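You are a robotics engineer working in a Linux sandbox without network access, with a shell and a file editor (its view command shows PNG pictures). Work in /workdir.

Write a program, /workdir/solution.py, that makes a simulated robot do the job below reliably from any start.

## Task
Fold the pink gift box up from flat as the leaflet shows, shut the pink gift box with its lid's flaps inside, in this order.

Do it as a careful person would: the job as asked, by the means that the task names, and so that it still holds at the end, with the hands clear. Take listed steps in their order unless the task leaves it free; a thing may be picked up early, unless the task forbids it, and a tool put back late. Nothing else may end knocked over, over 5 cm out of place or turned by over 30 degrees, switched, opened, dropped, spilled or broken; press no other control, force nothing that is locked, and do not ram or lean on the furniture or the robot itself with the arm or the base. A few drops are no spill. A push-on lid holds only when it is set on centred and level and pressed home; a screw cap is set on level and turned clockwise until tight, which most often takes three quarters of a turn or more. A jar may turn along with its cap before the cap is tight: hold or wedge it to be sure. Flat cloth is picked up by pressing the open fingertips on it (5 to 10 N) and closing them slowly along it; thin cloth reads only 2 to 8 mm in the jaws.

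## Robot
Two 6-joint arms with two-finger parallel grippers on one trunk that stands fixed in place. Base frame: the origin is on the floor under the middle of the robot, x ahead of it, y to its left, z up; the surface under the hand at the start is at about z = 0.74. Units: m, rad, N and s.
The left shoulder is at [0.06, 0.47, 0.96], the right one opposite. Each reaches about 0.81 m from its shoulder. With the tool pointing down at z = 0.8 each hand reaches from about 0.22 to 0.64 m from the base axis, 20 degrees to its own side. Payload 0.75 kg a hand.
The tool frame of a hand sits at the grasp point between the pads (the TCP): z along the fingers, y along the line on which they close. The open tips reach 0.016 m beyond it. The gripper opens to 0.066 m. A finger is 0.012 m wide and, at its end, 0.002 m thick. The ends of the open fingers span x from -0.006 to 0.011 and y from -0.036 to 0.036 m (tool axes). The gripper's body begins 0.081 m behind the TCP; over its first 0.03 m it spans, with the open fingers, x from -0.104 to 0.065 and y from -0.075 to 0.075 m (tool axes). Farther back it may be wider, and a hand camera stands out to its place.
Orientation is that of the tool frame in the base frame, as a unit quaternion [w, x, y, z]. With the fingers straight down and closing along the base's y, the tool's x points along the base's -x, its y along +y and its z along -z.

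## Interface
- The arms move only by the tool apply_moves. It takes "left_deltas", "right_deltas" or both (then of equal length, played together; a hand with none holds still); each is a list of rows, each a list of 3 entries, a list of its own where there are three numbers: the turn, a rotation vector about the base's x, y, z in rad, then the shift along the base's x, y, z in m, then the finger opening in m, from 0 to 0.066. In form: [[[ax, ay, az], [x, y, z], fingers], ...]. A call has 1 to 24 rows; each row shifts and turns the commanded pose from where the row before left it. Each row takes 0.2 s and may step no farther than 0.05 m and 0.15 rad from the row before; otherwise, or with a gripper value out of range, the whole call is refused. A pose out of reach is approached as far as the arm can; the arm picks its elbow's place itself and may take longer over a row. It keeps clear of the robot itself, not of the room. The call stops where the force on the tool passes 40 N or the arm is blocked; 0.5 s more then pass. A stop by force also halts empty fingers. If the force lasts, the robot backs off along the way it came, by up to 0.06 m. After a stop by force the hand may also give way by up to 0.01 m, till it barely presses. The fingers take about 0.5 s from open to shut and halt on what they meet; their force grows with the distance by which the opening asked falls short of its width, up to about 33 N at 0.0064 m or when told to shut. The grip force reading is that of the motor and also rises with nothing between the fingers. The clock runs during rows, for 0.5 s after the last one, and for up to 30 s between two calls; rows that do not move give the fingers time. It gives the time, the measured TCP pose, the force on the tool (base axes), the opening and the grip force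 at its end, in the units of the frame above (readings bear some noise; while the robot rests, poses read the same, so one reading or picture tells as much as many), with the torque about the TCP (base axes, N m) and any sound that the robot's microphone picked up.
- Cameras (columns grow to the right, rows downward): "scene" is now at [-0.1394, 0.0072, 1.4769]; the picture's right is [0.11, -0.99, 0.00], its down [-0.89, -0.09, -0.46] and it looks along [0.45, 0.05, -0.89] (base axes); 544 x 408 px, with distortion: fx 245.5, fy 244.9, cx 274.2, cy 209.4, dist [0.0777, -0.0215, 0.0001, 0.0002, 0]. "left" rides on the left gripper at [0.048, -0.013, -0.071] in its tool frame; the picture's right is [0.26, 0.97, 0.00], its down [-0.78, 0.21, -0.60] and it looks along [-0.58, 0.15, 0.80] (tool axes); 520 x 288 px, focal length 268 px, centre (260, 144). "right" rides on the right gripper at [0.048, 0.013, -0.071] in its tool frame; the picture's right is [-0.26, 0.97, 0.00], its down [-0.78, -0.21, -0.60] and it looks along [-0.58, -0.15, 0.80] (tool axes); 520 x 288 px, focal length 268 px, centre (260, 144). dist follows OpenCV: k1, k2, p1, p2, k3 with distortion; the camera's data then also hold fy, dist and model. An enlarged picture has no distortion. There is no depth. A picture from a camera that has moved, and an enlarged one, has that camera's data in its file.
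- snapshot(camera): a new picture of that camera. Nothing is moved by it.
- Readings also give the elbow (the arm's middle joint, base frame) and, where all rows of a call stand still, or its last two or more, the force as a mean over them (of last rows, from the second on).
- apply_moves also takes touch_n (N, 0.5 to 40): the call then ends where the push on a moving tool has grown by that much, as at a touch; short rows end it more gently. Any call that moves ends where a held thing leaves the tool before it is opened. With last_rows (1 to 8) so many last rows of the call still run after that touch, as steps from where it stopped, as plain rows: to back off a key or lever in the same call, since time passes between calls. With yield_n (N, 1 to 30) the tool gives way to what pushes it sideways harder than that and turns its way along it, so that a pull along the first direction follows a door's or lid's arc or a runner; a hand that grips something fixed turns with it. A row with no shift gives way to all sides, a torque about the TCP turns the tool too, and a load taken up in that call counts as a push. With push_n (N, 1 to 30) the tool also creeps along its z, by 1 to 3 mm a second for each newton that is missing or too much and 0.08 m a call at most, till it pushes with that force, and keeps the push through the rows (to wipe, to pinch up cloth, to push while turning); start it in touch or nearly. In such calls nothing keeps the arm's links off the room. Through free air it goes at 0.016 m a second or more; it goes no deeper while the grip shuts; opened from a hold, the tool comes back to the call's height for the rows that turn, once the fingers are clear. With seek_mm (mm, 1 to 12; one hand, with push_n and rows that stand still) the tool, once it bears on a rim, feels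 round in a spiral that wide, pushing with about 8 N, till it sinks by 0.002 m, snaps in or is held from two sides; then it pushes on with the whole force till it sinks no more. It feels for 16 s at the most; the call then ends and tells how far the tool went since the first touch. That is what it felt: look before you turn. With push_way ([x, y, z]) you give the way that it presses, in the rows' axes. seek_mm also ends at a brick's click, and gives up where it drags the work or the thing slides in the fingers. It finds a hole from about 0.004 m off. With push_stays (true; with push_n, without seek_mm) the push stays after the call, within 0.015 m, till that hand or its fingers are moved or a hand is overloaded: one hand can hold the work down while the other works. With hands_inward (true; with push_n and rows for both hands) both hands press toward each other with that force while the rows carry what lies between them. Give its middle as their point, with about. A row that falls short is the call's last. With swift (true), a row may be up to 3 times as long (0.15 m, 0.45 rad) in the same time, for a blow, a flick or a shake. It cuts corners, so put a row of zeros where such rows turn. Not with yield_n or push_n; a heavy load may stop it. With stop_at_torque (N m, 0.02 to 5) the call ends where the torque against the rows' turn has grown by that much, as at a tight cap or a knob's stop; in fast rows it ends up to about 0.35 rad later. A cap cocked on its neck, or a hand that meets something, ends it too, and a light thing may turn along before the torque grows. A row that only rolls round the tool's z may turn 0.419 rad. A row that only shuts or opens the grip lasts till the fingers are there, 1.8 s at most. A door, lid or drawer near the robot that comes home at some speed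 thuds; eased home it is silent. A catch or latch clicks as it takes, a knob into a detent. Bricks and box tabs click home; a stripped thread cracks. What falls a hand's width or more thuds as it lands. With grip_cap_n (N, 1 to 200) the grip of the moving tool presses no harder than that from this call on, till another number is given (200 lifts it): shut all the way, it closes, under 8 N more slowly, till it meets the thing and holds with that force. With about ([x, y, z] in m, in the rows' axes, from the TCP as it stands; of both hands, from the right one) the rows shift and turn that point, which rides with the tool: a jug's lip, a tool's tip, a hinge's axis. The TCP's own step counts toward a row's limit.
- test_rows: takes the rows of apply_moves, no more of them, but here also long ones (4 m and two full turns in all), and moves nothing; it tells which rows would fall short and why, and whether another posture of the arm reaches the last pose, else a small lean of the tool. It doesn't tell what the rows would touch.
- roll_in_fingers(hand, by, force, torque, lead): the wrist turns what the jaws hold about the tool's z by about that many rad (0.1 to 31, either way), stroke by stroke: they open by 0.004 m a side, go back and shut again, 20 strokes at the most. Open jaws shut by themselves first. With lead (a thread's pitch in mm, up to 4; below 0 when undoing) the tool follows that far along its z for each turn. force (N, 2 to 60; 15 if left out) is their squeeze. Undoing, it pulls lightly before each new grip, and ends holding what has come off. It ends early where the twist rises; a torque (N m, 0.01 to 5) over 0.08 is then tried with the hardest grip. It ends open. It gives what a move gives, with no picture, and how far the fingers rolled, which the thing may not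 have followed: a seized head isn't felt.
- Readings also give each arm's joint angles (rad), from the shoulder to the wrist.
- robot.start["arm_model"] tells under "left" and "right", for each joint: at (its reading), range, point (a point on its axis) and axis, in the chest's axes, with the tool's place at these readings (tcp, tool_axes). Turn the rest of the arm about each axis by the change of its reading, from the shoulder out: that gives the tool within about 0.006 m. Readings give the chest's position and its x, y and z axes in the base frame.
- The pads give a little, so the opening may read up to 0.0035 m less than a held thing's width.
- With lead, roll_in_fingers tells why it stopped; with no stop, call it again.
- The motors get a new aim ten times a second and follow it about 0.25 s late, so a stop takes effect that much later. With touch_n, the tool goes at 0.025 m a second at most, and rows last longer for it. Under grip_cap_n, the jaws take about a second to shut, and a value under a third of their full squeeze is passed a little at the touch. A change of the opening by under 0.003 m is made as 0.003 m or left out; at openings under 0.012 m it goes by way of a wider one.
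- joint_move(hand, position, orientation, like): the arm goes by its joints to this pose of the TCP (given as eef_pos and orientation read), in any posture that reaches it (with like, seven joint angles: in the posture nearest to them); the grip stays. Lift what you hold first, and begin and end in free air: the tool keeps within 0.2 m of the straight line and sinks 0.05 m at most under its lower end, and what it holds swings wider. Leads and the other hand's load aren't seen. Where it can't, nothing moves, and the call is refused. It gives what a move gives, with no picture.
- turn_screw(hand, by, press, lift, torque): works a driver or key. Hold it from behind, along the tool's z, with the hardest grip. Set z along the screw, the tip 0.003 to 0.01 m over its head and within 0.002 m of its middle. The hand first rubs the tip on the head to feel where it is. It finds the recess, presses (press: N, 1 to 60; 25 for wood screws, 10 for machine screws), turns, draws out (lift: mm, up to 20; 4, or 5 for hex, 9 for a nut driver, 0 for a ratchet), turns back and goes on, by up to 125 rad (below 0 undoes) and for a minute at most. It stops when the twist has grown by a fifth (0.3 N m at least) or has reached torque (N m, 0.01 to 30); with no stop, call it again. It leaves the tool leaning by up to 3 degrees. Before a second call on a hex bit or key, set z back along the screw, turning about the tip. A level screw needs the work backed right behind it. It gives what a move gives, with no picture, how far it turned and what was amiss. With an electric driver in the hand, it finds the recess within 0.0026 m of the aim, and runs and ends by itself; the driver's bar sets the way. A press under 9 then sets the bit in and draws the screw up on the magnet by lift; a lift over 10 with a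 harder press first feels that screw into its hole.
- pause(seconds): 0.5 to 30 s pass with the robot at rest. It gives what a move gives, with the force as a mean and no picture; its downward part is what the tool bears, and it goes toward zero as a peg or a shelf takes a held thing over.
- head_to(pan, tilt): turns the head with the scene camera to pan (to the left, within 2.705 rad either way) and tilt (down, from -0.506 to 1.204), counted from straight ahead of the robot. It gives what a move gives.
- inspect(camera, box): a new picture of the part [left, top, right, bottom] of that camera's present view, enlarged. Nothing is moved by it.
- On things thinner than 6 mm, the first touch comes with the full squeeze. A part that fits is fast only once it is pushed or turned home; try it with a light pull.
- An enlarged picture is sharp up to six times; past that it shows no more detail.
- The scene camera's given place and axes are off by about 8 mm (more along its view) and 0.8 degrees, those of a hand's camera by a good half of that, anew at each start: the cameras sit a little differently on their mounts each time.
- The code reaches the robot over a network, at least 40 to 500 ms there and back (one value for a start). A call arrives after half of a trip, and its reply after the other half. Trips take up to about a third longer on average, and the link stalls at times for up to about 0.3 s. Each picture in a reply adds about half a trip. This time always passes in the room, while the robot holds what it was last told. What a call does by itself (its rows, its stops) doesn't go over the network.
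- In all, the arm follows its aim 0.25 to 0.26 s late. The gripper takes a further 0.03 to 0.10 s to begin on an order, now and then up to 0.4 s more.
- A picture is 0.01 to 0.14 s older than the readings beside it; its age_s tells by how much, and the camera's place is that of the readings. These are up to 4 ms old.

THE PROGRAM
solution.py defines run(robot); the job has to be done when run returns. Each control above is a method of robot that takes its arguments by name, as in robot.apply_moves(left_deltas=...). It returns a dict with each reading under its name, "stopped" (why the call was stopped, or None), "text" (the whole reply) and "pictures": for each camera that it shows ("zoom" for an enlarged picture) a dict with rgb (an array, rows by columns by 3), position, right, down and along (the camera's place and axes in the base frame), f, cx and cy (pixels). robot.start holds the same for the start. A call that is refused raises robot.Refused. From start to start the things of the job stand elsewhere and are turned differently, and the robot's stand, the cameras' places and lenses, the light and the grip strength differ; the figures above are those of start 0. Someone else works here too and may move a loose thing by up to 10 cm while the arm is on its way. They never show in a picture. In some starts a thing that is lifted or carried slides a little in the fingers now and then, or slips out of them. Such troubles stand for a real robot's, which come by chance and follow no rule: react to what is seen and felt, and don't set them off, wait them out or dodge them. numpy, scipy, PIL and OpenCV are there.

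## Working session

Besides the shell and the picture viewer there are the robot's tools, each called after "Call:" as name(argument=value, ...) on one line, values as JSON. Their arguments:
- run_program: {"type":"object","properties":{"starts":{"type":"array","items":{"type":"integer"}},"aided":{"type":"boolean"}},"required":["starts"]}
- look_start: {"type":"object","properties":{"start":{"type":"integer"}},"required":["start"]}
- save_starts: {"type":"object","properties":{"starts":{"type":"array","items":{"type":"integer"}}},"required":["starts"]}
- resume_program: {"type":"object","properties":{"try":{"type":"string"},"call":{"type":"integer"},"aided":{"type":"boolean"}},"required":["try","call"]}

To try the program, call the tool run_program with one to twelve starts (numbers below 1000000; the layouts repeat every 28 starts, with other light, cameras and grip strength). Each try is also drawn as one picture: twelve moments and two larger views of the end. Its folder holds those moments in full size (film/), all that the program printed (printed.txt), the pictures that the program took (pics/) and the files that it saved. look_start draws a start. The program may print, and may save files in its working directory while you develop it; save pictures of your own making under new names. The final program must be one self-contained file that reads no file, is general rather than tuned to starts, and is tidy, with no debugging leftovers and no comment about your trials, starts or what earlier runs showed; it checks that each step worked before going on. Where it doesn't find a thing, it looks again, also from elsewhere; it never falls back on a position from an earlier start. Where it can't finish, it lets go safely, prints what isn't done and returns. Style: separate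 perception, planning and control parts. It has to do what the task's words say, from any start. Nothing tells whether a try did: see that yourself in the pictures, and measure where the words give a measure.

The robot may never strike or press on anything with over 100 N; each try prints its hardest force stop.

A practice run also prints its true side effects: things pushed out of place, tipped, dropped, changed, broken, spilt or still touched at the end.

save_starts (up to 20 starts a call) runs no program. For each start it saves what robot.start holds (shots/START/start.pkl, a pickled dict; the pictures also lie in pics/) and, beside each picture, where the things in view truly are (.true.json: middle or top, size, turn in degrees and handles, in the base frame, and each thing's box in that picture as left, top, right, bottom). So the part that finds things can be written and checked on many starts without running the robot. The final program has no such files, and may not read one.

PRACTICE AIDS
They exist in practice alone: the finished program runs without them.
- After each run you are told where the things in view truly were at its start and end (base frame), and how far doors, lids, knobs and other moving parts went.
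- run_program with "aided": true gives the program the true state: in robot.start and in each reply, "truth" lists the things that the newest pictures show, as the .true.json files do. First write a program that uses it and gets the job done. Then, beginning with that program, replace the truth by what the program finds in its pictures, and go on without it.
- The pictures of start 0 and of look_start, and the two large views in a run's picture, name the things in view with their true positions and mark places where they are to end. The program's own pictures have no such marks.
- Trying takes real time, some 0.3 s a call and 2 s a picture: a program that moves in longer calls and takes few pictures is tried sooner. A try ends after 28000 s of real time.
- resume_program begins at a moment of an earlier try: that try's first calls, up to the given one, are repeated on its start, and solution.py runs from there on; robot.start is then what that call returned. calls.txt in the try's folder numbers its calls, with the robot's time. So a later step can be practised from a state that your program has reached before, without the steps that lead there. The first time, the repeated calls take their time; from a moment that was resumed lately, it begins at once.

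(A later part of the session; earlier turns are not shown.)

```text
truly, at the start (base frame, m): pink gift box middle [0.454, -0.03, 0.741], turned 18.0 degrees; pink gift box left front ear middle [0.377, -0.16, 0.741], turned to -0.0 degrees (shut 90.0, open 0.0); pink gift box left side middle [0.346, -0.065, 0.741], turned to 0.0 degrees (shut 90.0, open 0.0); pink gift box front wall middle [0.484, -0.123, 0.741], turned to -0.0 degrees (shut 90.0, open 0.0); pink gift box wall top middle [0.491, -0.147, 0.741], turned to 0.0 degrees (shut 90.0, open 0.0); pink gift box inner wall middle [0.499, -0.17, 0.741], turned to 0.0 degrees (shut 90.0, open 0.0); pink gift box left back ear middle [0.316, 0.028, 0.741], turned to 0.0 degrees (shut 90.0, open 0.0); pink gift box left lid wing middle [0.296, 0.123, 0.741], turned to 0.0 degrees (shut 90.0, open 0.0); pink gift box right front ear middle [0.592, -0.09, 0.741], turned to 0.0 degrees (shut 90.0, open 0.0); pink gift box back wall middle [0.423, 0.064, 0.741], turned to -0.0 degrees (shut 90.0, open 0.0); pink gift box lid middle [0.395, 0.152, 0.741], turned to 0.0 degrees (shut 90.0, open 0.0); pink gift box right side middle [0.561, 0.005, 0.741], turned to 0.0 degrees (shut 90.0, open 0.0); pink gift box lid flap middle [0.368, 0.237, 0.741], turned to 0.0 degrees (shut 90.0, open 0.0); pink gift box right lid wing middle [0.492, 0.187, 0.741], turned to 0.0 degrees (shut 90.0, open 0.0); pink gift box right back ear middle [0.531, 0.098, 0.741], turned to 0.0 degrees (shut 90.0, open 0.0); leaflet middle [0.745, 0.05, 0.873], turned -91.0 degrees
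truly, at the end (base frame, m): pink gift box middle [0.418, 0.007, 0.741], turned 0.0 degrees; pink gift box wall top middle [0.418, -0.067, 0.784], turned to 94.1 degrees (shut 90.0, open 0.0); pink gift box front wall middle [0.418, -0.07, 0.763], turned to 89.3 degrees (shut 90.0, open 0.0); pink gift box inner wall middle [0.418, -0.063, 0.763], turned to 84.9 degrees (shut 90.0, open 0.0); pink gift box lid flap middle [0.418, -0.058, 0.763], turned to 85.2 degrees (shut 90.0, open 0.0); pink gift box back wall middle [0.417, 0.085, 0.763], turned to 87.2 degrees (shut 90.0, open 0.0); pink gift box left back ear middle [0.35, 0.08, 0.763], turned to 89.3 degrees (shut 90.0, open 0.0); pink gift box lid middle [0.418, 0.014, 0.783], turned to 94.3 degrees (shut 90.0, open 0.0); pink gift box left side middle [0.326, 0.007, 0.763], turned to 89.7 degrees (shut 90.0, open 0.0); pink gift box left lid wing middle [0.333, 0.011, 0.766], turned to 98.7 degrees (shut 90.0, open 0.0); pink gift box right lid wing middle [0.502, 0.012, 0.766], turned to 99.2 degrees (shut 90.0, open 0.0); pink gift box right side middle [0.509, 0.007, 0.763], turned to 89.6 degrees (shut 90.0, open 0.0); blue vent cap middle [0.495, 0.56, 0.748], turned -90.0 degrees; refill bottle middle [0.585, 0.56, 0.767], turned -90.0 degrees; leaflet middle [0.745, 0.05, 0.873], turned -91.0 degrees
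truly, parts that move: pink gift box left front ear turns from 90 (shut) to 0 (open) degrees: -0 at the start, -1.4 to 154.7 on the way, 89.5 at the end; pink gift box left side turns from 90 (shut) to 0 (open) degrees: 0 at the start, 0 to 135.5 on the way, 89.7 at the end; pink gift box front wall turns from 90 (shut) to 0 (open) degrees: -0 at the start, -5.6 to 91.4 on the way, 89.3 at the end; pink gift box wall top turns from 90 (shut) to 0 (open) degrees: 0 at the start, -0.1 to 98.1 on the way, 94.1 at the end; pink gift box inner wall turns from 90 (shut) to 0 (open) degrees: 0 at the start, 0 to 111.1 on the way, 84.9 at the end; pink gift box left back ear turns from 90 (shut) to 0 (open) degrees: 0 at the start, -1.5 to 153.3 on the way, 89.3 at the end; pink gift box left lid wing turns from 90 (shut) to 0 (open) degrees: 0 at the start, -1.1 to 172 on the way, 98.7 at the end; pink gift box right front ear turns from 90 (shut) to 0 (open) degrees: 0 at the start, -0.1 to 146.7 on the way, 89.5 at the end

start 43: the program ran to its end; ended at 1052 s after 606 calls; force stops 1, the hardest at 57 N; side effects: none; picture: runs/082_start43/film.png
truly, at the start (base frame, m): pink gift box middle [0.469, -0.045, 0.741], turned 12.0 degrees; pink gift box left front ear middle [0.379, -0.166, 0.741], turned to -0.0 degrees (shut 90.0, open 0.0); pink gift box left side middle [0.358, -0.068, 0.741], turned to 0.0 degrees (shut 90.0, open 0.0); pink gift box left back ear middle [0.339, 0.028, 0.741], turned to 0.0 degrees (shut 90.0, open 0.0); pink gift box left lid wing middle [0.329, 0.124, 0.741], turned to 0.0 degrees (shut 90.0, open 0.0); pink gift box front wall middle [0.489, -0.141, 0.741], turned to -0.0 degrees (shut 90.0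, open 0.0); pink gift box wall top middle [0.494, -0.165, 0.741], turned to 0.0 degrees (shut 90.0, open 0.0); pink gift box inner wall middle [0.499, -0.189, 0.741], turned to 0.0 degrees (shut 90.0, open 0.0); pink gift box back wall middle [0.449, 0.051, 0.741], turned to -0.0 degrees (shut 90.0, open 0.0); pink gift box lid middle [0.43, 0.143, 0.741], turned to 0.0 degrees (shut 90.0, open 0.0); pink gift box lid flap middle [0.413, 0.229, 0.741], turned to 0.0 degrees (shut 90.0, open 0.0); pink gift box right front ear middle [0.6, -0.12, 0.741], turned to -0.0 degrees (shut 90.0, open 0.0); pink gift box right side middle [0.58, -0.022, 0.741], turned to 0.0 degrees (shut 90.0, open 0.0); pink gift box right lid wing middle [0.531, 0.166, 0.741], turned to 0.0 degrees (shut 90.0, open 0.0); pink gift box right back ear middle [0.56, 0.074, 0.741], turned to 0.0 degrees (shut 90.0, open 0.0)
truly, at the end (base frame, m): pink gift box middle [0.425, -0.089, 0.741], turned 0.0 degrees; pink gift box wall top middle [0.424, -0.163, 0.785], turned to 79.2 degrees (shut 90.0, open 0.0); pink gift box left front ear middle [0.36, -0.162, 0.763], turned to 89.6 degrees (shut 90.0, open 0.0); pink gift box inner wall middle [0.424, -0.159, 0.765], turned to 99.7 degrees (shut 90.0, open 0.0); pink gift box front wall middle [0.424, -0.166, 0.763], turned to 89.4 degrees (shut 90.0, open 0.0); pink gift box left side middle [0.334, -0.088, 0.763], turned to 90.6 degrees (shut 90.0, open 0.0); pink gift box lid flap middle [0.427, 0.131, 0.872], turned to 63.0 degrees (shut 90.0, open 0.0); pink gift box left back ear middle [0.359, -0.014, 0.763], turned to 86.2 degrees (shut 90.0, open 0.0); pink gift box right side middle [0.517, -0.09, 0.763], turned to 89.2 degrees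 (shut 90.0, open 0.0); pink gift box back wall middle [0.426, 0.005, 0.755], turned to 37.5 degrees (shut 90.0, open 0.0); pink gift box right back ear middle [0.493, -0.014, 0.763], turned to 84.4 degrees (shut 90.0, open 0.0); pink gift box left lid wing middle [0.342, 0.071, 0.826], turned to 98.3 degrees (shut 90.0, open 0.0); pink gift box lid middle [0.426, 0.078, 0.812], turned to 0.3 degrees (shut 90.0, open 0.0); pink gift box right lid wing middle [0.511, 0.07, 0.826], turned to 99.5 degrees (shut 90.0, open 0.0); blue vent cap middle [0.495, 0.56, 0.748], turned -90.0 degrees; refill bottle middle [0.585, 0.56, 0.767], turned -90.0 degrees
truly, parts that move: pink gift box left front ear turns from 90 (shut) to 0 (open) degrees: -0 at the start, -1.1 to 154.5 on the way, 89.6 at the end; pink gift box left side turns from 90 (shut) to 0 (open) degrees: 0 at the start, 0 to 135.1 on the way, 90.6 at the end; pink gift box left back ear turns from 90 (shut) to 0 (open) degrees: 0 at the start, -1.1 to 154.9 on the way, 86.2 at the end; pink gift box left lid wing turns from 90 (shut) to 0 (open) degrees: 0 at the start, -1.5 to 172 on the way, 98.3 at the end; pink gift box front wall turns from 90 (shut) to 0 (open) degrees: -0 at the start, -4 to 91.5 on the way, 89.4 at the end; pink gift box wall top turns from 90 (shut) to 0 (open) degrees: 0 at the start, -0.2 to 98.2 on the way, 79.2 at the end; pink gift box inner wall turns from 90 (shut) to 0 (open) degrees: 0 at the start, 0 to 110.7 on the way, 99.7 at the end; pink gift box back wall turns from 90 (shut) to 0 (open) degrees: -0 at the start, -4.9 to 82.3 on the way, 37.5 at the end
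While raising the lid's flap: a move was stopped in row 3 (left hand): the force on the tool passed its limit at 57 N.
While shutting the lid: the box has moved.
While shutting the lid: the box is not in sight.
While looking at the box: the box is not in sight.
While looking at the box: the box is not in sight.
While looking at the box: the box is not in sight.
While looking at the box: the box is not in sight.

start 38: the program ran to its end; ended at 1028 s after 565 calls; force stops 0; side effects: none; picture: runs/082_start38/film.png
truly, at the start (base frame, m): pink gift box middle [0.463, -0.047, 0.741], turned 21.0 degrees; pink gift box lid middle [0.396, 0.132, 0.741], turned to 0.0 degrees (shut 90.0, open 0.0); pink gift box lid flap middle [0.364, 0.215, 0.741], turned to 0.0 degrees (shut 90.0, open 0.0); pink gift box left lid wing middle [0.298, 0.098, 0.741], turned to 0.0 degrees (shut 90.0, open 0.0); pink gift box right lid wing middle [0.491, 0.171, 0.741], turned to 0.0 degrees (shut 90.0, open 0.0); pink gift box back wall middle [0.429, 0.045, 0.741], turned to -0.0 degrees (shut 90.0, open 0.0); pink gift box left front ear middle [0.393, -0.181, 0.741], turned to -0.0 degrees (shut 90.0, open 0.0); pink gift box left back ear middle [0.323, 0.005, 0.741], turned to 0.0 degrees (shut 90.0, open 0.0); pink gift box right back ear middle [0.534, 0.084, 0.741], turned to 0.0 degrees (shut 90.0, open 0.0); pink gift box left side middle [0.357, -0.087, 0.741], turned to 0.0 degrees (shut 90.0, open 0.0); pink gift box wall top middle [0.507, -0.162, 0.741], turned to 0.0 degrees (shut 90.0, open 0.0); pink gift box inner wall middle [0.515, -0.185, 0.741], turned to 0.0 degrees (shut 90.0, open 0.0); pink gift box front wall middle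 [0.498, -0.139, 0.741], turned to -0.0 degrees (shut 90.0, open 0.0); pink gift box right side middle [0.569, -0.007, 0.741], turned to 0.0 degrees (shut 90.0, open 0.0); pink gift box right front ear middle [0.604, -0.101, 0.741], turned to 0.0 degrees (shut 90.0, open 0.0); leaflet middle [0.744, 0.035, 0.873], turned -92.0 degrees
truly, at the end (base frame, m): pink gift box middle [0.415, 0.006, 0.741], turned -4.0 degrees; pink gift box wall top middle [0.41, -0.068, 0.784], turned to 91.8 degrees (shut 90.0, open 0.0); pink gift box front wall middle [0.41, -0.071, 0.763], turned to 89.3 degrees (shut 90.0, open 0.0); pink gift box inner wall middle [0.41, -0.064, 0.763], turned to 87.3 degrees (shut 90.0, open 0.0); pink gift box lid flap middle [0.411, -0.06, 0.763], turned to 84.9 degrees (shut 90.0, open 0.0); pink gift box left back ear middle [0.353, 0.083, 0.763], turned to 89.4 degrees (shut 90.0, open 0.0); pink gift box back wall middle [0.42, 0.083, 0.763], turned to 87.3 degrees (shut 90.0, open 0.0); pink gift box lid middle [0.415, 0.013, 0.782], turned to 94.6 degrees (shut 90.0, open 0.0); pink gift box left side middle [0.323, 0.012, 0.763], turned to 89.4 degrees (shut 90.0, open 0.0); pink gift box left lid wing middle [0.331, 0.016, 0.766], turned to 97.7 degrees (shut 90.0, open 0.0); pink gift box right lid wing middle [0.5, 0.005, 0.766], turned to 98.3 degrees (shut 90.0, open 0.0); pink gift box right side middle [0.507, -0.001, 0.763], turned to 89.4 degrees (shut 90.0, open 0.0); blue vent cap middle [0.495, 0.56, 0.748], turned -90.0 degrees; refill bottle middle [0.585, 0.56, 0.767], turned -90.0 degrees; leaflet middle [0.744, 0.035, 0.873], turned -92.0 degrees
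truly, parts that move: pink gift box lid turns from 90 (shut) to 0 (open) degrees: 0 at the start, -1.8 to 94.6 on the way, 94.6 at the end; pink gift box lid flap turns from 90 (shut) to 0 (open) degrees: 0 at the start, 0 to 117.6 on the way, 84.9 at the end; pink gift box left lid wing turns from 90 (shut) to 0 (open) degrees: 0 at the start, -1.5 to 172 on the way, 97.7 at the end; pink gift box right lid wing turns from 90 (shut) to 0 (open) degrees: 0 at the start, -0.1 to 172 on the way, 98.3 at the end; pink gift box back wall turns from 90 (shut) to 0 (open) degrees: -0 at the start, -3.9 to 90.6 on the way, 87.3 at the end; pink gift box left front ear turns from 90 (shut) to 0 (open) degrees: -0 at the start, -0.7 to 152.7 on the way, 89.5 at the end; pink gift box left back ear turns from 90 (shut) to 0 (open) degrees: 0 at the start, -0.8 to 151.6 on the way, 89.4 at the end; pink gift box right back ear turns from 90 (shut) to 0 (open) degrees: 0 at the start, -0.1 to 146 on the way, 89.4 at the end

start 47: the program ran to its end; ended at 1164 s after 550 calls; force stops 0; side effects: none; picture: runs/082_start47/film.png
truly, at the start (base frame, m): pink gift box middle [0.454, -0.096, 0.741], turned -11.0 degrees; pink gift box left back ear middle [0.363, 0.022, 0.741], turned to 0.0 degrees (shut 90.0, open 0.0); pink gift box left lid wing middle [0.391, 0.114, 0.741], turned to 0.0 degrees (shut 90.0, open 0.0); pink gift box left front ear middle [0.324, -0.172, 0.741], turned to 0.0 degrees (shut 90.0, open 0.0); pink gift box left side middle [0.343, -0.074, 0.741], turned to 0.0 degrees (shut 90.0, open 0.0); pink gift box back wall middle [0.474, 0.0, 0.741], turned to -0.0 degrees (shut 90.0, open 0.0); pink gift box lid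 middle [0.492, 0.092, 0.741], turned to 0.0 degrees (shut 90.0, open 0.0); pink gift box inner wall middle [0.426, -0.241, 0.741], turned to -0.0 degrees (shut 90.0, open 0.0); pink gift box wall top middle [0.43, -0.217, 0.741], turned to -0.0 degrees (shut 90.0, open 0.0); pink gift box front wall middle [0.435, -0.192, 0.741], turned to -0.0 degrees (shut 90.0, open 0.0); pink gift box lid flap middle [0.509, 0.178, 0.741], turned to 0.0 degrees (shut 90.0, open 0.0); pink gift box right front ear middle [0.546, -0.216, 0.741], turned to -0.0 degrees (shut 90.0, open 0.0); pink gift box right lid wing middle [0.594, 0.074, 0.741], turned to 0.0 degrees (shut 90.0, open 0.0); pink gift box right back ear middle [0.584, -0.022, 0.741], turned to 0.0 degrees (shut 90.0, open 0.0); pink gift box right side middle [0.565, -0.118, 0.741], turned to 0.0 degrees (shut 90.0, open 0.0); leaflet middle [0.736, 0.019, 0.873], turned -94.0 degrees
truly, at the end (base frame, m): pink gift box middle [0.438, 0.015, 0.741], turned 14.0 degrees; pink gift box wall top middle [0.456, -0.056, 0.785], turned to 90.6 degrees (shut 90.0, open 0.0); pink gift box front wall middle [0.457, -0.059, 0.763], turned to 89.3 degrees (shut 90.0, open 0.0); pink gift box inner wall middle [0.456, -0.052, 0.763], turned to 88.5 degrees (shut 90.0, open 0.0); pink gift box lid flap middle [0.454, -0.048, 0.763], turned to 85.0 degrees (shut 90.0, open 0.0); pink gift box back wall middle [0.419, 0.09, 0.763], turned to 87.2 degrees (shut 90.0, open 0.0); pink gift box left back ear middle [0.355, 0.07, 0.763], turned to 89.3 degrees (shut 90.0, open 0.0); pink gift box left side middle [0.35, -0.007, 0.763], turned to 89.5 degrees (shut 90.0, open 0.0); pink gift box left lid wing middle [0.355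, -0.001, 0.766], turned to 97.8 degrees (shut 90.0, open 0.0); pink gift box lid middle [0.437, 0.022, 0.782], turned to 94.5 degrees (shut 90.0, open 0.0); pink gift box right lid wing middle [0.519, 0.04, 0.766], turned to 99.1 degrees (shut 90.0, open 0.0); pink gift box right side middle [0.527, 0.038, 0.763], turned to 89.5 degrees (shut 90.0, open 0.0); blue vent cap middle [0.495, 0.51, 0.748], turned -90.0 degrees; refill bottle middle [0.585, 0.51, 0.767], turned -90.0 degrees; leaflet middle [0.736, 0.019, 0.873], turned -94.0 degrees; parts block middle [0.53, 0.61, 0.763], turned -90.0 degrees
truly, parts that move: pink gift box left back ear turns from 90 (shut) to 0 (open) degrees: 0 at the start, -1.1 to 153.3 on the way, 89.3 at the end; pink gift box left lid wing turns from 90 (shut) to 0 (open) degrees: 0 at the start, -1.5 to 171.2 on the way, 97.8 at the end; pink gift box left front ear turns from 90 (shut) to 0 (open) degrees: 0 at the start, -1 to 153.5 on the way, 89.5 at the end; pink gift box left side turns from 90 (shut) to 0 (open) degrees: 0 at the start, 0 to 135.1 on the way, 89.5 at the end; pink gift box back wall turns from 90 (shut) to 0 (open) degrees: -0 at the start, -3.4 to 90.6 on the way, 87.2 at the end; pink gift box lid turns from 90 (shut) to 0 (open) degrees: 0 at the start, -1.7 to 94.5 on the way, 94.5 at the end; pink gift box inner wall turns from 90 (shut) to 0 (open) degrees: -0 at the start, -0 to 110.8 on the way, 88.5 at the end; pink gift box wall top turns from 90 (shut) to 0 (open) degrees: -0 at the start, -0.2 to 98.3 on the way, 90.6 at the end

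start 46: the program ran to its end; ended at 1072 s after 544 calls; force stops 0; side effects: none; picture: runs/082_start46/film.png
truly, at the start (base frame, m): pink gift box middle [0.462, -0.069, 0.741], turned 1.0 degrees; pink gift box left lid wing middle [0.357, 0.124, 0.741], turned to 0.0 degrees (shut 90.0, open 0.0); pink gift box left back ear middle [0.348, 0.027, 0.741], turned to 0.0 degrees (shut 90.0, open 0.0); pink gift box inner wall middle [0.463, -0.217, 0.741], turned to 0.0 degrees (shut 90.0, open 0.0); pink gift box wall top middle [0.463, -0.193, 0.741], turned to -0.0 degrees (shut 90.0, open 0.0); pink gift box lid middle [0.46, 0.122, 0.741], turned to 0.0 degrees (shut 90.0, open 0.0); pink gift box front wall middle [0.463, -0.168, 0.741], turned to -0.0 degrees (shut 90.0, open 0.0); pink gift box back wall middle [0.461, 0.029, 0.741], turned to -0.0 degrees (shut 90.0, open 0.0); pink gift box lid flap middle [0.459, 0.21, 0.741], turned to 0.0 degrees (shut 90.0, open 0.0); pink gift box left front ear middle [0.35, -0.171, 0.741], turned to -0.0 degrees (shut 90.0, open 0.0); pink gift box left side middle [0.348, -0.071, 0.741], turned to 0.0 degrees (shut 90.0, open 0.0); pink gift box right front ear middle [0.576, -0.169, 0.741], turned to -0.0 degrees (shut 90.0, open 0.0); pink gift box right lid wing middle [0.563, 0.126, 0.741], turned to 0.0 degrees (shut 90.0, open 0.0); pink gift box right back ear middle [0.574, 0.029, 0.741], turned to 0.0 degrees (shut 90.0, open 0.0); pink gift box right side middle [0.575, -0.068, 0.741], turned to 0.0 degrees (shut 90.0, open 0.0); leaflet middle [0.741, 0.02, 0.873], turned -90.0 degrees
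truly, at the end (base frame, m): pink gift box middle [0.445, 0.007, 0.741], turned 17.0 degrees; pink gift box wall top middle [0.467, -0.064, 0.784], turned to 92.7 degrees (shut 90.0, open 0.0); pink gift box front wall middle [0.468, -0.067, 0.763], turned to 89.3 degrees (shut 90.0, open 0.0); pink gift box inner wall middle [0.465, -0.06, 0.763], turned to 86.3 degrees (shut 90.0, open 0.0); pink gift box lid flap middle [0.464, -0.056, 0.762], turned to 84.8 degrees (shut 90.0, open 0.0); pink gift box back wall middle [0.422, 0.081, 0.763], turned to 87.3 degrees (shut 90.0, open 0.0); pink gift box left side middle [0.357, -0.021, 0.763], turned to 89.5 degrees (shut 90.0, open 0.0); pink gift box left lid wing middle [0.362, -0.014, 0.766], turned to 97.8 degrees (shut 90.0, open 0.0); pink gift box left back ear middle [0.359, 0.057, 0.763], turned to 89.3 degrees (shut 90.0, open 0.0); pink gift box lid middle [0.443, 0.013, 0.782], turned to 94.7 degrees (shut 90.0, open 0.0); pink gift box right lid wing middle [0.524, 0.036, 0.766], turned to 99.4 degrees (shut 90.0, open 0.0); pink gift box right side middle [0.532, 0.034, 0.763], turned to 89.5 degrees (shut 90.0, open 0.0); blue vent cap middle [0.495, 0.56, 0.748], turned -90.0 degrees; refill bottle middle [0.585, 0.56, 0.767], turned -90.0 degrees; leaflet middle [0.741, 0.02, 0.873], turned -90.0 degrees
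truly, parts that move: pink gift box left lid wing turns from 90 (shut) to 0 (open) degrees: 0 at the start, -1.5 to 172 on the way, 97.8 at the end; pink gift box left back ear turns from 90 (shut) to 0 (open) degrees: 0 at the start, -0.9 to 154.8 on the way, 89.3 at the end; pink gift box inner wall turns from 90 (shut) to 0 (open) degrees: 0 at the start, 0 to 110.9 on the way, 86.3 at the end; pink gift box wall top turns from 90 (shut) to 0 (open) degrees: -0 at the start, -0.3 to 98.7 on the way, 92.7 at the end; pink gift box lid turns from 90 (shut) to 0 (open) degrees: 0 at the start, -2.6 to 94.7 on the way, 94.7 at the end; pink gift box front wall turns from 90 (shut) to 0 (open) degrees: -0 at the start, -5.2 to 91.5 on the way, 89.3 at the end; pink gift box back wall turns from 90 (shut) to 0 (open) degrees: -0 at the start, -3.3 to 90.6 on the way, 87.3 at the end; pink gift box lid flap turns from 90 (shut) to 0 (open) degrees: 0 at the start, 0 to 119.3 on the way, 84.8 at the end

start 37: the program ran to its end; ended at 1386 s after 786 calls; force stops 2, the hardest at 44 N; side effects: gift box flap is still touched; picture: runs/082_start37/film.png
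truly, at the start (base frame, m): pink gift box middle [0.452, -0.016, 0.741], turned -9.0 degrees; pink gift box left front ear middle [0.325, -0.098, 0.741], turned to 0.0 degrees (shut 90.0, open 0.0); pink gift box wall top middle [0.433, -0.138, 0.741], turned to -0.0 degrees (shut 90.0, open 0.0); pink gift box front wall middle [0.437, -0.113, 0.741], turned to -0.0 degrees (shut 90.0, open 0.0); pink gift box inner wall middle [0.43, -0.162, 0.741], turned to 0.0 degrees (shut 90.0, open 0.0); pink gift box left side middle [0.34, 0.001, 0.741], turned to 0.0 degrees (shut 90.0, open 0.0); pink gift box left back ear middle [0.355, 0.097, 0.741], turned to 0.0 degrees (shut 90.0, open 0.0); pink gift box left lid wing middle [0.379, 0.191, 0.741], turned to 0.0 degrees (shut 90.0, open 0.0); pink gift box right front ear middle [0.548, -0.132, 0.741], turned to -0.0 degrees (shut 90.0, open 0.0); pink gift box back wall middle [0.466, 0.081, 0.741], turned to -0.0 degrees (shut 90.0, open 0.0); pink gift box right side middle [0.564, -0.033, 0.741], turned to 0.0 degrees (shut 90.0, open 0.0); pink gift box lid middle [0.48, 0.173, 0.741], turned to 0.0 degrees (shut 90.0, open 0.0); pink gift box lid flap middle [0.494, 0.261, 0.741], turned to 0.0 degrees (shut 90.0, open 0.0); pink gift box right back ear middle [0.578, 0.064, 0.741], turned to 0.0 degrees (shut 90.0, open 0.0); pink gift box right lid wing middle [0.583, 0.16, 0.741], turned to 0.0 degrees (shut 90.0, open 0.0)
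truly, at the end (base frame, m): pink gift box middle [0.364, -0.199, 0.741], turned 29.0 degrees; pink gift box lid flap middle [0.371, -0.211, 0.902], turned to 3.9 degrees (shut 90.0, open 0.0); pink gift box lid middle [0.342, -0.16, 0.836], turned to 60.7 degrees (shut 90.0, open 0.0); pink gift box right lid wing middle [0.423, -0.131, 0.828], turned to 98.0 degrees (shut 90.0, open 0.0); pink gift box left lid wing middle [0.276, -0.213, 0.828], turned to 98.4 degrees (shut 90.0, open 0.0); pink gift box wall top middle [0.4, -0.263, 0.784], turned to 93.3 degrees (shut 90.0, open 0.0); pink gift box inner wall middle [0.398, -0.259, 0.763], turned to 85.8 degrees (shut 90.0, open 0.0); pink gift box front wall middle [0.402, -0.266, 0.763], turned to 89.3 degrees (shut 90.0, open 0.0); pink gift box right side middle [0.444, -0.154, 0.763], turned to 89.5 degrees (shut 90.0, open 0.0); pink gift box left side middle [0.285, -0.243, 0.763], turned to 91.4 degrees (shut 90.0, open 0.0); pink gift box back wall middle [0.323, -0.125, 0.762], turned to 70.2 degrees (shut 90.0, open 0.0); pink gift box right back ear middle [0.387, -0.101, 0.763], turned to 88.0 degrees (shut 90.0, open 0.0); pink gift box left back ear middle [0.27, -0.167, 0.762], turned to 88.7 degrees (shut 90.0, open 0.0); blue vent cap middle [0.495, 0.56, 0.748], turned -90.0 degrees; refill bottle middle [0.585, 0.56, 0.767], turned -90.0 degrees; leaflet middle [0.741, 0.02, 0.873], turned -90.0 degrees
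truly, parts that move: pink gift box left front ear turns from 90 (shut) to 0 (open) degrees: 0 at the start, -1.4 to 154 on the way, 89.6 at the end; pink gift box wall top turns from 90 (shut) to 0 (open) degrees: -0 at the start, -0.2 to 98.5 on the way, 93.3 at the end; pink gift box front wall turns from 90 (shut) to 0 (open) degrees: -0 at the start, -3.8 to 91.4 on the way, 89.3 at the end; pink gift box inner wall turns from 90 (shut) to 0 (open) degrees: 0 at the start, 0 to 110.1 on the way, 85.8 at the end; pink gift box left side turns from 90 (shut) to 0 (open) degrees: 0 at the start, 0 to 135.4 on the way, 91.4 at the end; pink gift box left back ear turns from 90 (shut) to 0 (open) degrees: 0 at the start, -1.4 to 154.3 on the way, 88.7 at the end; pink gift box left lid wing turns from 90 (shut) to 0 (open) degrees: 0 at the start, -1.5 to 172 on the way, 98.4 at the end; pink gift box right front ear turns from 90 (shut) to 0 (open) degrees: -0 at the start, -0.1 to 148.8 on the way, 89.5 at the end
While rolling the front wall in: the front wall does not close.
While raising the lid's flap: a move was stopped in row 3 (left hand): the force on the tool passed its limit at 44 N.
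While shutting the lid: the box has moved.
While shutting the lid: the lid does not stand over the box.
While shutting the lid: a move was stopped in row 1 (right hand): the force on the tool passed its limit at 40 N.

start 40: the program ran to its end; ended at 1213 s after 597 calls; force stops 0; side effects: none; picture: runs/082_start40/film.png
truly, at the start (base frame, m): pink gift box middle [0.474, -0.043, 0.741], turned 18.0 degrees; pink gift box left front ear middle [0.399, -0.174, 0.741], turned to -0.0 degrees (shut 90.0, open 0.0); pink gift box left side middle [0.367, -0.079, 0.741], turned to 0.0 degrees (shut 90.0, open 0.0); pink gift box left lid wing middle [0.315, 0.108, 0.741], turned to 0.0 degrees (shut 90.0, open 0.0); pink gift box front wall middle [0.505, -0.137, 0.741], turned to -0.0 degrees (shut 90.0, open 0.0); pink gift box wall top middle [0.513, -0.16, 0.741], turned to 0.0 degrees (shut 90.0, open 0.0); pink gift box left back ear middle [0.336, 0.014, 0.741], turned to 0.0 degrees (shut 90.0, open 0.0); pink gift box inner wall middle [0.521, -0.183, 0.741], turned to 0.0 degrees (shut 90.0, open 0.0); pink gift box lid middle [0.414, 0.138, 0.741], turned to 0.0 degrees (shut 90.0, open 0.0); pink gift box back wall middle [0.443, 0.05, 0.741], turned to -0.0 degrees (shut 90.0, open 0.0); pink gift box lid flap middle [0.386, 0.222, 0.741], turned to 0.0 degrees (shut 90.0, open 0.0); pink gift box right lid wing middle [0.511, 0.173, 0.741], turned to 0.0 degrees (shut 90.0, open 0.0); pink gift box right back ear middle [0.551, 0.085, 0.741], turned to 0.0 degrees (shut 90.0, open 0.0); pink gift box right front ear middle [0.613, -0.103, 0.741], turned to 0.0 degrees (shut 90.0, open 0.0); pink gift box right side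 middle [0.582, -0.008, 0.741], turned to 0.0 degrees (shut 90.0, open 0.0); leaflet middle [0.744, 0.044, 0.873], turned -88.0 degrees
truly, at the end (base frame, m): pink gift box middle [0.45, 0.027, 0.741], turned 18.0 degrees; pink gift box wall top middle [0.474, -0.043, 0.784], turned to 91.8 degrees (shut 90.0, open 0.0); pink gift box front wall middle [0.475, -0.046, 0.763], turned to 89.3 degrees (shut 90.0, open 0.0); pink gift box inner wall middle [0.472, -0.04, 0.763], turned to 87.3 degrees (shut 90.0, open 0.0); pink gift box lid flap middle [0.471, -0.035, 0.761], turned to 84.2 degrees (shut 90.0, open 0.0); pink gift box left side middle [0.363, -0.002, 0.763], turned to 89.6 degrees (shut 90.0, open 0.0); pink gift box back wall middle [0.426, 0.1, 0.763], turned to 87.4 degrees (shut 90.0, open 0.0); pink gift box left lid wing middle [0.369, 0.004, 0.765], turned to 98.6 degrees (shut 90.0, open 0.0); pink gift box left back ear middle [0.363, 0.075, 0.763], turned to 89.3 degrees (shut 90.0, open 0.0); pink gift box lid middle [0.448, 0.033, 0.781], turned to 95.2 degrees (shut 90.0, open 0.0); pink gift box right lid wing middle [0.529, 0.058, 0.765], turned to 99.6 degrees (shut 90.0, open 0.0); pink gift box right side middle [0.537, 0.055, 0.763], turned to 89.6 degrees (shut 90.0, open 0.0); blue vent cap middle [0.495, 0.56, 0.748], turned -90.0 degrees; refill bottle middle [0.585, 0.56, 0.767], turned -90.0 degrees; leaflet middle [0.744, 0.044, 0.873], turned -88.0 degrees
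truly, parts that move: pink gift box left front ear turns from 90 (shut) to 0 (open) degrees: -0 at the start, -1.2 to 155.3 on the way, 89.5 at the end; pink gift box left side turns from 90 (shut) to 0 (open) degrees: 0 at the start, 0 to 135.2 on the way, 89.6 at the end; pink gift box left lid wing turns from 90 (shut) to 0 (open) degrees: 0 at the start, -1.4 to 172 on the way, 98.6 at the end; pink gift box front wall turns from 90 (shut) to 0 (open) degrees: -0 at the start, -2 to 91.6 on the way, 89.3 at the end; pink gift box wall top turns from 90 (shut) to 0 (open) degrees: 0 at the start, -0.2 to 98.7 on the way, 91.8 at the end; pink gift box left back ear turns from 90 (shut) to 0 (open) degrees: 0 at the start, -1.2 to 151.6 on the way, 89.3 at the end; pink gift box inner wall turns from 90 (shut) to 0 (open) degrees: 0 at the start, 0 to 110.8 on the way, 87.3 at the end; pink gift box lid turns from 90 (shut) to 0 (open) degrees: 0 at the start, -2.5 to 95.3 on the way, 95.2 at the end
While shutting the lid: a pose is out of reach.
```

```bash
cd /workdir; for s in 45 31; do echo "#### $s"; dev/o 82 $s | cut -c1-220; done
```

```text
#### 45
#### runs/082_start45
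0 == finding the box t=0
45 cal [-0.6 -0.2  0.5  2.2  0.9 -4.3] [-0.8 -0.3  0.1  2.4  1.7  0.4] edge 314 449 49
49  seen 453 46 10.4  
49 == raising the sides t=88
94  seen 422 -9 3.1   NS=73 FS=18
94 == raising the far side t=158
129  seen 391 -59 2.5   FS=72
129 == turning in the far back ear t=221
149  seen 391 -58 3.1   FBE=82
149 == turning in the near back ear t=255
171  seen 390 -58 2.8   NBE=84
171 == turning in the far front ear t=297
193 !! stopped in row 2 (right hand): the force on the tool passed its limit at 40 N 
193 MISHAP a move was stopped in row 2 (right hand): the force on the tool passed its limit at 40 N fold_ear:1425/shut_on_card:1223/go:1168
194   . 389 49 0 FS=88 L[ -0 141  6]e[-0 -0 1]w0 F[ 93 -106  20]e[0 0 0]w2
203  seen 389 49 0.3  
203 == turning in the far front ear t=338
224  seen 388 46 -0.6   FFE=81
224 == turning in the near front ear t=374
247  seen 385 43 -0.3   NFE=84
247 == raising the front wall t=418
282  seen 425 37 -1.9   FW=36
282 == rolling the front wall in t=473
309 !! stopped in row 3 (left hand): the force on the tool passed its limit at 40 N 
309 MISHAP a move was stopped in row 3 (left hand): the force on the tool passed its limit at 40 N roll_front:1513/go:1168/together:1815
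310   . 445 5 -6 WT=7 FW=89 NFE=89 FFE=90 FS=92 L[107 51 21]e[17 20 2]w2 F[ 30 -83 41]e[0 0 0]w44
319  seen 332 311 -88.1 tilt 62 ERR 292 88 81.8 IW=2(saw 103) WT=3(saw 77) FW=52(saw 90) NFE=84(saw 90) FFE=82(saw 90) NS=73(saw 90) FS=69(saw 90) FBE=64(saw 81)
319 MISHAP the box is not in sight survey:1126/read_creases:1798/read_creases:1110
320   . 332 311 -88
327  seen 328 252 -89.1 tilt 62 ERR 232 97 82.8 IW=2(saw 103) WT=3(saw 77) FW=52(saw 90) NFE=84(saw 90) FFE=82(saw 90) NS=73(saw 90) FS=69(saw 90) FBE=64(saw 81)
327 MISHAP the box is not in sight survey:1126/read_creases:1798/read_creases:1110
328   . 328 252 -89
335  seen 333 351 -88.1 tilt 60 ERR 332 85 81.8 IW=2(saw 103) WT=3(saw 77) FW=55(saw 90) NFE=84(saw 90) FFE=82(saw 90) NS=73(saw 90) FS=69(saw 90) FBE=64(saw 81)
335 MISHAP the box is not in sight survey:1126/read_creases:1798/read_creases:1110
336   . 333 352 -88
343  seen 328 313 -88.7 tilt 60 ERR 293 95 82.4 IW=2(saw 103) WT=3(saw 77) FW=54(saw 90) NFE=84(saw 90) FFE=82(saw 90) NS=73(saw 90) FS=69(saw 90) FBE=65(saw 81)
343 MISHAP the box is not in sight survey:1126/read_creases:1798/read_creases:1110
344   . 328 313 -89
344 UNDONE rolling the front wall in
344 end t=562
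#### 31
#### runs/082_start31
0 == finding the box t=0
45 cal [ 0.8 -0.4  0.6 -1.7 -0.7  2.4] [ 0.3 -0.1  0.2 -0.2 -1.6 -0.2] edge 323 471 -47
49  seen 467 -48 0.6  
49 == raising the sides t=99
94  seen 423 10 0.9   NS=73 FS=19
94 == raising the far side t=176
129  seen 392 52 -1.6   FS=73
129 == turning in the far back ear t=251
149  seen 392 49 -1.9   FBE=82
149 == turning in the near back ear t=289
171  seen 392 49 -1.9   NBE=85
171 == turning in the far front ear t=335
204  seen 388 -51 0.0   FFE=81
204 == turning in the near front ear t=396
227  seen 386 -49 0.0   NFE=84
227 == raising the front wall t=444
260  seen 422 -38 1.3   WT=1(saw 7) FW=40
260 == rolling the front wall in t=506
301 !! heard: click, click
309  seen 426 -34 2.8   IW=97(saw 90) NFE=90 WT=82(saw 90) FW=89 FFE=90 NS=89 FS=89
309 == raising the wings t=609
357  seen 403 -190 0.9   IW=97(saw 90) WT=82(saw 90) NW=74 FW=25
357 == raising the far wing t=724
392  seen 387 -160 -0.3   IW=97(saw 90) WT=82(saw 90) FW=73
392 == setting the near wing t=794
406  seen 388 -161 -0.6   IW=97(saw 90) WT=82(saw 90) NW=99
406 == setting the far wing t=824
420  seen 383 -161 -0.3   IW=97(saw 90) WT=82(saw 90) FW=100
420 == raising the lid's flap t=854
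443 !! stopped in row 3 (left hand): the force on the tool passed its limit at 56 N 
443 MISHAP a move was stopped in row 3 (left hand): the force on the tool passed its limit at 56 N fold_flap:1563/take:1351/come:1197
444   . 357 -88 -0 L[-59 260 16]e[0 0 0]w65 F[ 20 166  4]e[-0 1 1]w0
453  seen 357 -89 -0.3   IW=97(saw 90) WT=82(saw 89)
453 == raising the lid's flap t=909
477  seen 350 -93 -1.3   flap=64 IW=97(saw 90) WT=82(saw 89)
477 == raising the back wall t=960
507  seen 382 73 -0.6   IW=99(saw 90) WT=80(saw 89) BW=37
507 == shutting the lid t=1024
516  track 404 21 1.3 tilt 1 ERR 1 3 1.2
546  seen 416 -83 -7.2   IW=98(saw 90) WT=80(saw 89) NBE=88 BW=55 FBE=86
546 MISHAP the lid does not stand over the box shut_lid:1650/tuck_flap:1620
547   . 416 -83 -7 L[-11 180 50]e[5 5 2]w66
558  seen 415 -86 -6.6   IW=98(saw 90) WT=80(saw 89) BW=43
558 == shutting the lid t=1131
599  seen 425 -55 -3.4 tilt 9 ERR 8 1 -6.1 flap=63(saw 90) IW=98(saw 90) WT=80(saw 89) lid=1(saw 73) BW=56(saw 107)
599 MISHAP the lid does not stand over the box shut_lid:1650/tuck_flap:1620
600   . 425 -55 -3 L[-36 138 50]e[4 5 2]w66
608  seen 418 -95 3.8   flap=63(saw 72) IW=98(saw 90) WT=80(saw 89) BW=45
608 == shutting the lid t=1250
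660  seen 398 -112 -7.2   IW=98(saw 90) WT=81(saw 89) BW=53
660 MISHAP the lid does not stand over the box shut_lid:1650/tuck_flap:1620
661   . 398 -112 -7 L[ -6 187 50]e[5 6 2]w66
672  seen 398 -113 -6.9   IW=98(saw 90) WT=81(saw 89) BW=44
672 == shutting the lid t=1380
684  track 419 10 -2.2  ERR -1 3 0.8
697 !! stopped in row 1 (right hand): the force on the tool passed its limit at 40 N 
697 MISHAP a move was stopped in row 1 (right hand): the force on the tool passed its limit at 40 N shut_lid:1649/swing_lid_over:1583/hold_down:1209
698   . 421 28 -2 BW=41 F[-12 -67 30]e[0 0 0]w0
706  seen 421 28 -1.9   IW=98(saw 90) WT=81(saw 90) BW=41
706 == shutting the lid t=1459
706 UNDONE shutting the lid
706 end t=1459
```

```bash
cd /workdir; for s in 43 37; do echo "#### $s"; dev/o 82 $s | cut -c1-220 | tail -32; done; dev/o 82 40 | tail -8; cat dev/tr.py dev/film.py
```

```text
#### 43
423 == raising the lid's flap t=762
446 !! stopped in row 3 (left hand): the force on the tool passed its limit at 57 N 
446 MISHAP a move was stopped in row 3 (left hand): the force on the tool passed its limit at 57 N fold_flap:1563/take:1351/come:1197
447   . 357 -85 -0 L[-58 262 16]e[0 0 0]w65 F[ 21 167  5]e[1 2 2]w0
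456  seen 357 -85 0.0   IW=99(saw 90) WT=80(saw 90)
456 == raising the lid's flap t=810
479  seen 350 -90 -0.6   flap=64 IW=99(saw 90) WT=80(saw 90)
479 == raising the back wall t=853
512  seen 374 79 0.0   IW=100(saw 90) WT=78(saw 90) BW=35 FBE=84
512 == shutting the lid t=913
540  track 421 44 -0.3  ERR -0 2 1.6
540 MISHAP the box has moved shut_lid:1649/swing_lid_over:1585/make_sure_of_place:1106
541   . 421 44 -0 F[-22 -97 13]e[-18 -20 -30]w0
551  seen 421 44 -0.3   IW=100(saw 90) WT=79(saw 90)
551 == shutting the lid t=980
573  seen 426 -22 -2.5 tilt 16 ERR -8 84 2.1 IW=100(saw 90) lid=1(saw 66) WT=79(saw 90) BW=48(saw 90)
573 MISHAP the box is not in sight shut_lid:1649/swing_lid_over:1601/read_creases:1798
574   . 426 -22 -3 L[ 4 52 55]e[ 4 -0 6]w66
581  seen 425 -89 -0.6  ERR -5 151 0.2 IW=100(saw 90) lid=0(saw 66) WT=79(saw 90) BW=38(saw 90)
581 MISHAP the box is not in sight survey:1126/read_creases:1798/read_creases:1110
582   . 425 -89 -1
589  seen 425 -89 -0.6  ERR -5 151 0.2 IW=100(saw 90) lid=0(saw 66) WT=79(saw 90) BW=38(saw 90)
589 MISHAP the box is not in sight survey:1126/read_creases:1798/read_creases:1110
590   . 425 -89 -1
597  seen 425 -89 -0.6  ERR -5 151 0.2 IW=100(saw 90) lid=0(saw 66) WT=79(saw 90) BW=38(saw 90)
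597 MISHAP the box is not in sight survey:1126/read_creases:1798/read_creases:1110
598   . 425 -89 -1
605  seen 425 -89 -0.6  ERR -5 151 0.2 IW=100(saw 90) lid=0(saw 66) WT=79(saw 90) BW=38(saw 90)
605 MISHAP the box is not in sight survey:1126/read_creases:1798/read_creases:1110
606   . 425 -89 -1
606 UNDONE shutting the lid
606 end t=1050
#### 37
532 !! stopped in row 3 (left hand): the force on the tool passed its limit at 44 N 
532 MISHAP a move was stopped in row 3 (left hand): the force on the tool passed its limit at 44 N fold_flap:1563/take:1351/come:1197
533   . 355 -91 -0 L[-57 246 18]e[0 0 0]w66 F[ 20 166  4]e[-0 1 1]w0
542  seen 355 -91 -0.3   IW=86(saw 90) WT=93(saw 89)
542 == raising the lid's flap t=951
567  seen 350 -96 -0.9   flap=64 IW=86(saw 90) WT=93(saw 89)
567 == raising the back wall t=994
597  seen 381 73 -0.3   IW=89 WT=90 BW=36
597 == shutting the lid t=1051
625  track 418 31 1.6  ERR 0 2 1.1
625 MISHAP the box has moved shut_lid:1649/swing_lid_over:1585/make_sure_of_place:1106
626   . 418 31 2 NBE=87 F[-24 -94 14]e[-19 -19 -28]w0
636  seen 418 32 1.6   NBE=87
636 == shutting the lid t=1113
659  seen 412 -37 -3.8 tilt 14 ERR 9 -21 -9.7 flap=63(saw 81) lid=1(saw 70) BW=50(saw 107)
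659 MISHAP the lid does not stand over the box shut_lid:1650/tuck_flap:1620
660   . 412 -37 -4 L[-34 158 55]e[7 3 7]w65
668  seen 392 -93 6.3   flap=63(saw 43) lid=0(saw 15) BW=38(saw 29)
668 == shutting the lid t=1180
718 !! stopped in row 1 (right hand): the force on the tool passed its limit at 40 N 
718 MISHAP a move was stopped in row 1 (right hand): the force on the tool passed its limit at 40 N shut_lid:1649/swing_lid_over:1583/hold_down:1209
719   . 419 41 -1 lid=18 F[-10 -67 30]e[0 0 0]w0
727  seen 419 41 -0.9   flap=64(saw 59) lid=18(saw 24) BW=36(saw 32)
727 == shutting the lid t=1280
748  seen 418 37 -1.3   IW=86(saw 90) lid=58 WT=93(saw 89) BW=91 FBE=90(saw 84)
749 !! right hand : row 13 (row 13: the arm is stretched; short by 0.005 m and 0.052 rad)
765  track 395 18 -8.5  ERR -0 -3 -0.4
769  track 390 9 -9.1  ERR 0 -3 -0.2
786  seen 364 -198 29.1  ERR -0 28 0.0 flap=4(saw 27) IW=86(saw 90) lid=61 WT=93(saw 89) BW=70 FW=98(saw 56)
786 == shutting the lid t=1384
786 UNDONE shutting the lid
786 end t=1384
542  track 413 25 0.3  ERR 0 4 0.3
548  track 414 26 0.6  ERR -0 5 0.1
559  seen 414 24 0.0   lid=58 BW=90 FBE=90(saw 85) NBE=90(saw 85)
593 !! right hand : row 2 (row 2: the arm is stretched; short by 0.007 m and 0.017 rad)
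597  seen 450 27 18.2   flap=84 lid=95 BW=87 FBE=89(saw 85) NBE=89(saw 85)
597 == end t=1212
597 UNDONE None
597 end t=1212
"""tr RUN START FROM TO : true place at each picture"""
exec(open('/workdir/dev/w.py').read())
r,st,a,b=map(int,sys.argv[1:5]); last={}
for e in log(r,st):
    if a<=e['n']<=b:
        if e.get('true'):
            (x,y,yaw,t),f=e['true']; print(e['n'],e['cam'][0],'%.0f %.0f %.1f'%(x,y,yaw),t or '',*['%s=%.0f'%(AB(n),v) for n,v in f.items() if last and abs(v-last.get(n,0))>3],end=' | '); last=f
        elif len(sys.argv)>5 and 'left_eef_pos' in e['r']: print('\n',e['n'],*['%s%s w%.0f F%s'%(h[0],(np.array(e['r'][h+'_eef_pos'])*1000-[0,0,740]).round(),e['r'][h+'_gripper_width']*1000,np.round(e['r'][h+'_wrist_force'])) for h in HANDS if h[0] in sys.argv[5]],end=' ')
"""film RUN START FROM TO [cam] [cols]: sheet of logged pictures"""
exec(open('/workdir/dev/w.py').read())
r,st,a,b=map(int,sys.argv[1:5]); cam=sys.argv[5] if len(sys.argv)>5 else 'scene'; cols=int(sys.argv[6]) if len(sys.argv)>6 else 3; crop=float(sys.argv[7]) if len(sys.argv)>7 else 0
ims=[]
for e in log(r,st):
    if a<=e['n']<=b and 'pic' in e and cam in (e['cam'],'all'):
        im=np.ascontiguousarray(cv2.imdecode(e['pic']['rgb'],1)[...,::-1])
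        if crop and e['cam']=='scene':
            o,ax=e['belief'][:2]; c=project(pic(e['pic']),Frame(o,ax)(np.array([0,float(sys.argv[8]) if len(sys.argv)>8 else 0,30]))); w=im.shape[1]*crop; im=cv2.getRectSubPix(im,(int(w),int(w*0.75)),tuple(map(float,c))); im=cv2.resize(im,(544,408),interpolation=cv2.INTER_CUBIC)
        cv2.putText(im,str(e['n']),(5,22),0,0.8,(255,255,0),2); ims.append(im)
sheet(ims,cols); print(len(ims))
```

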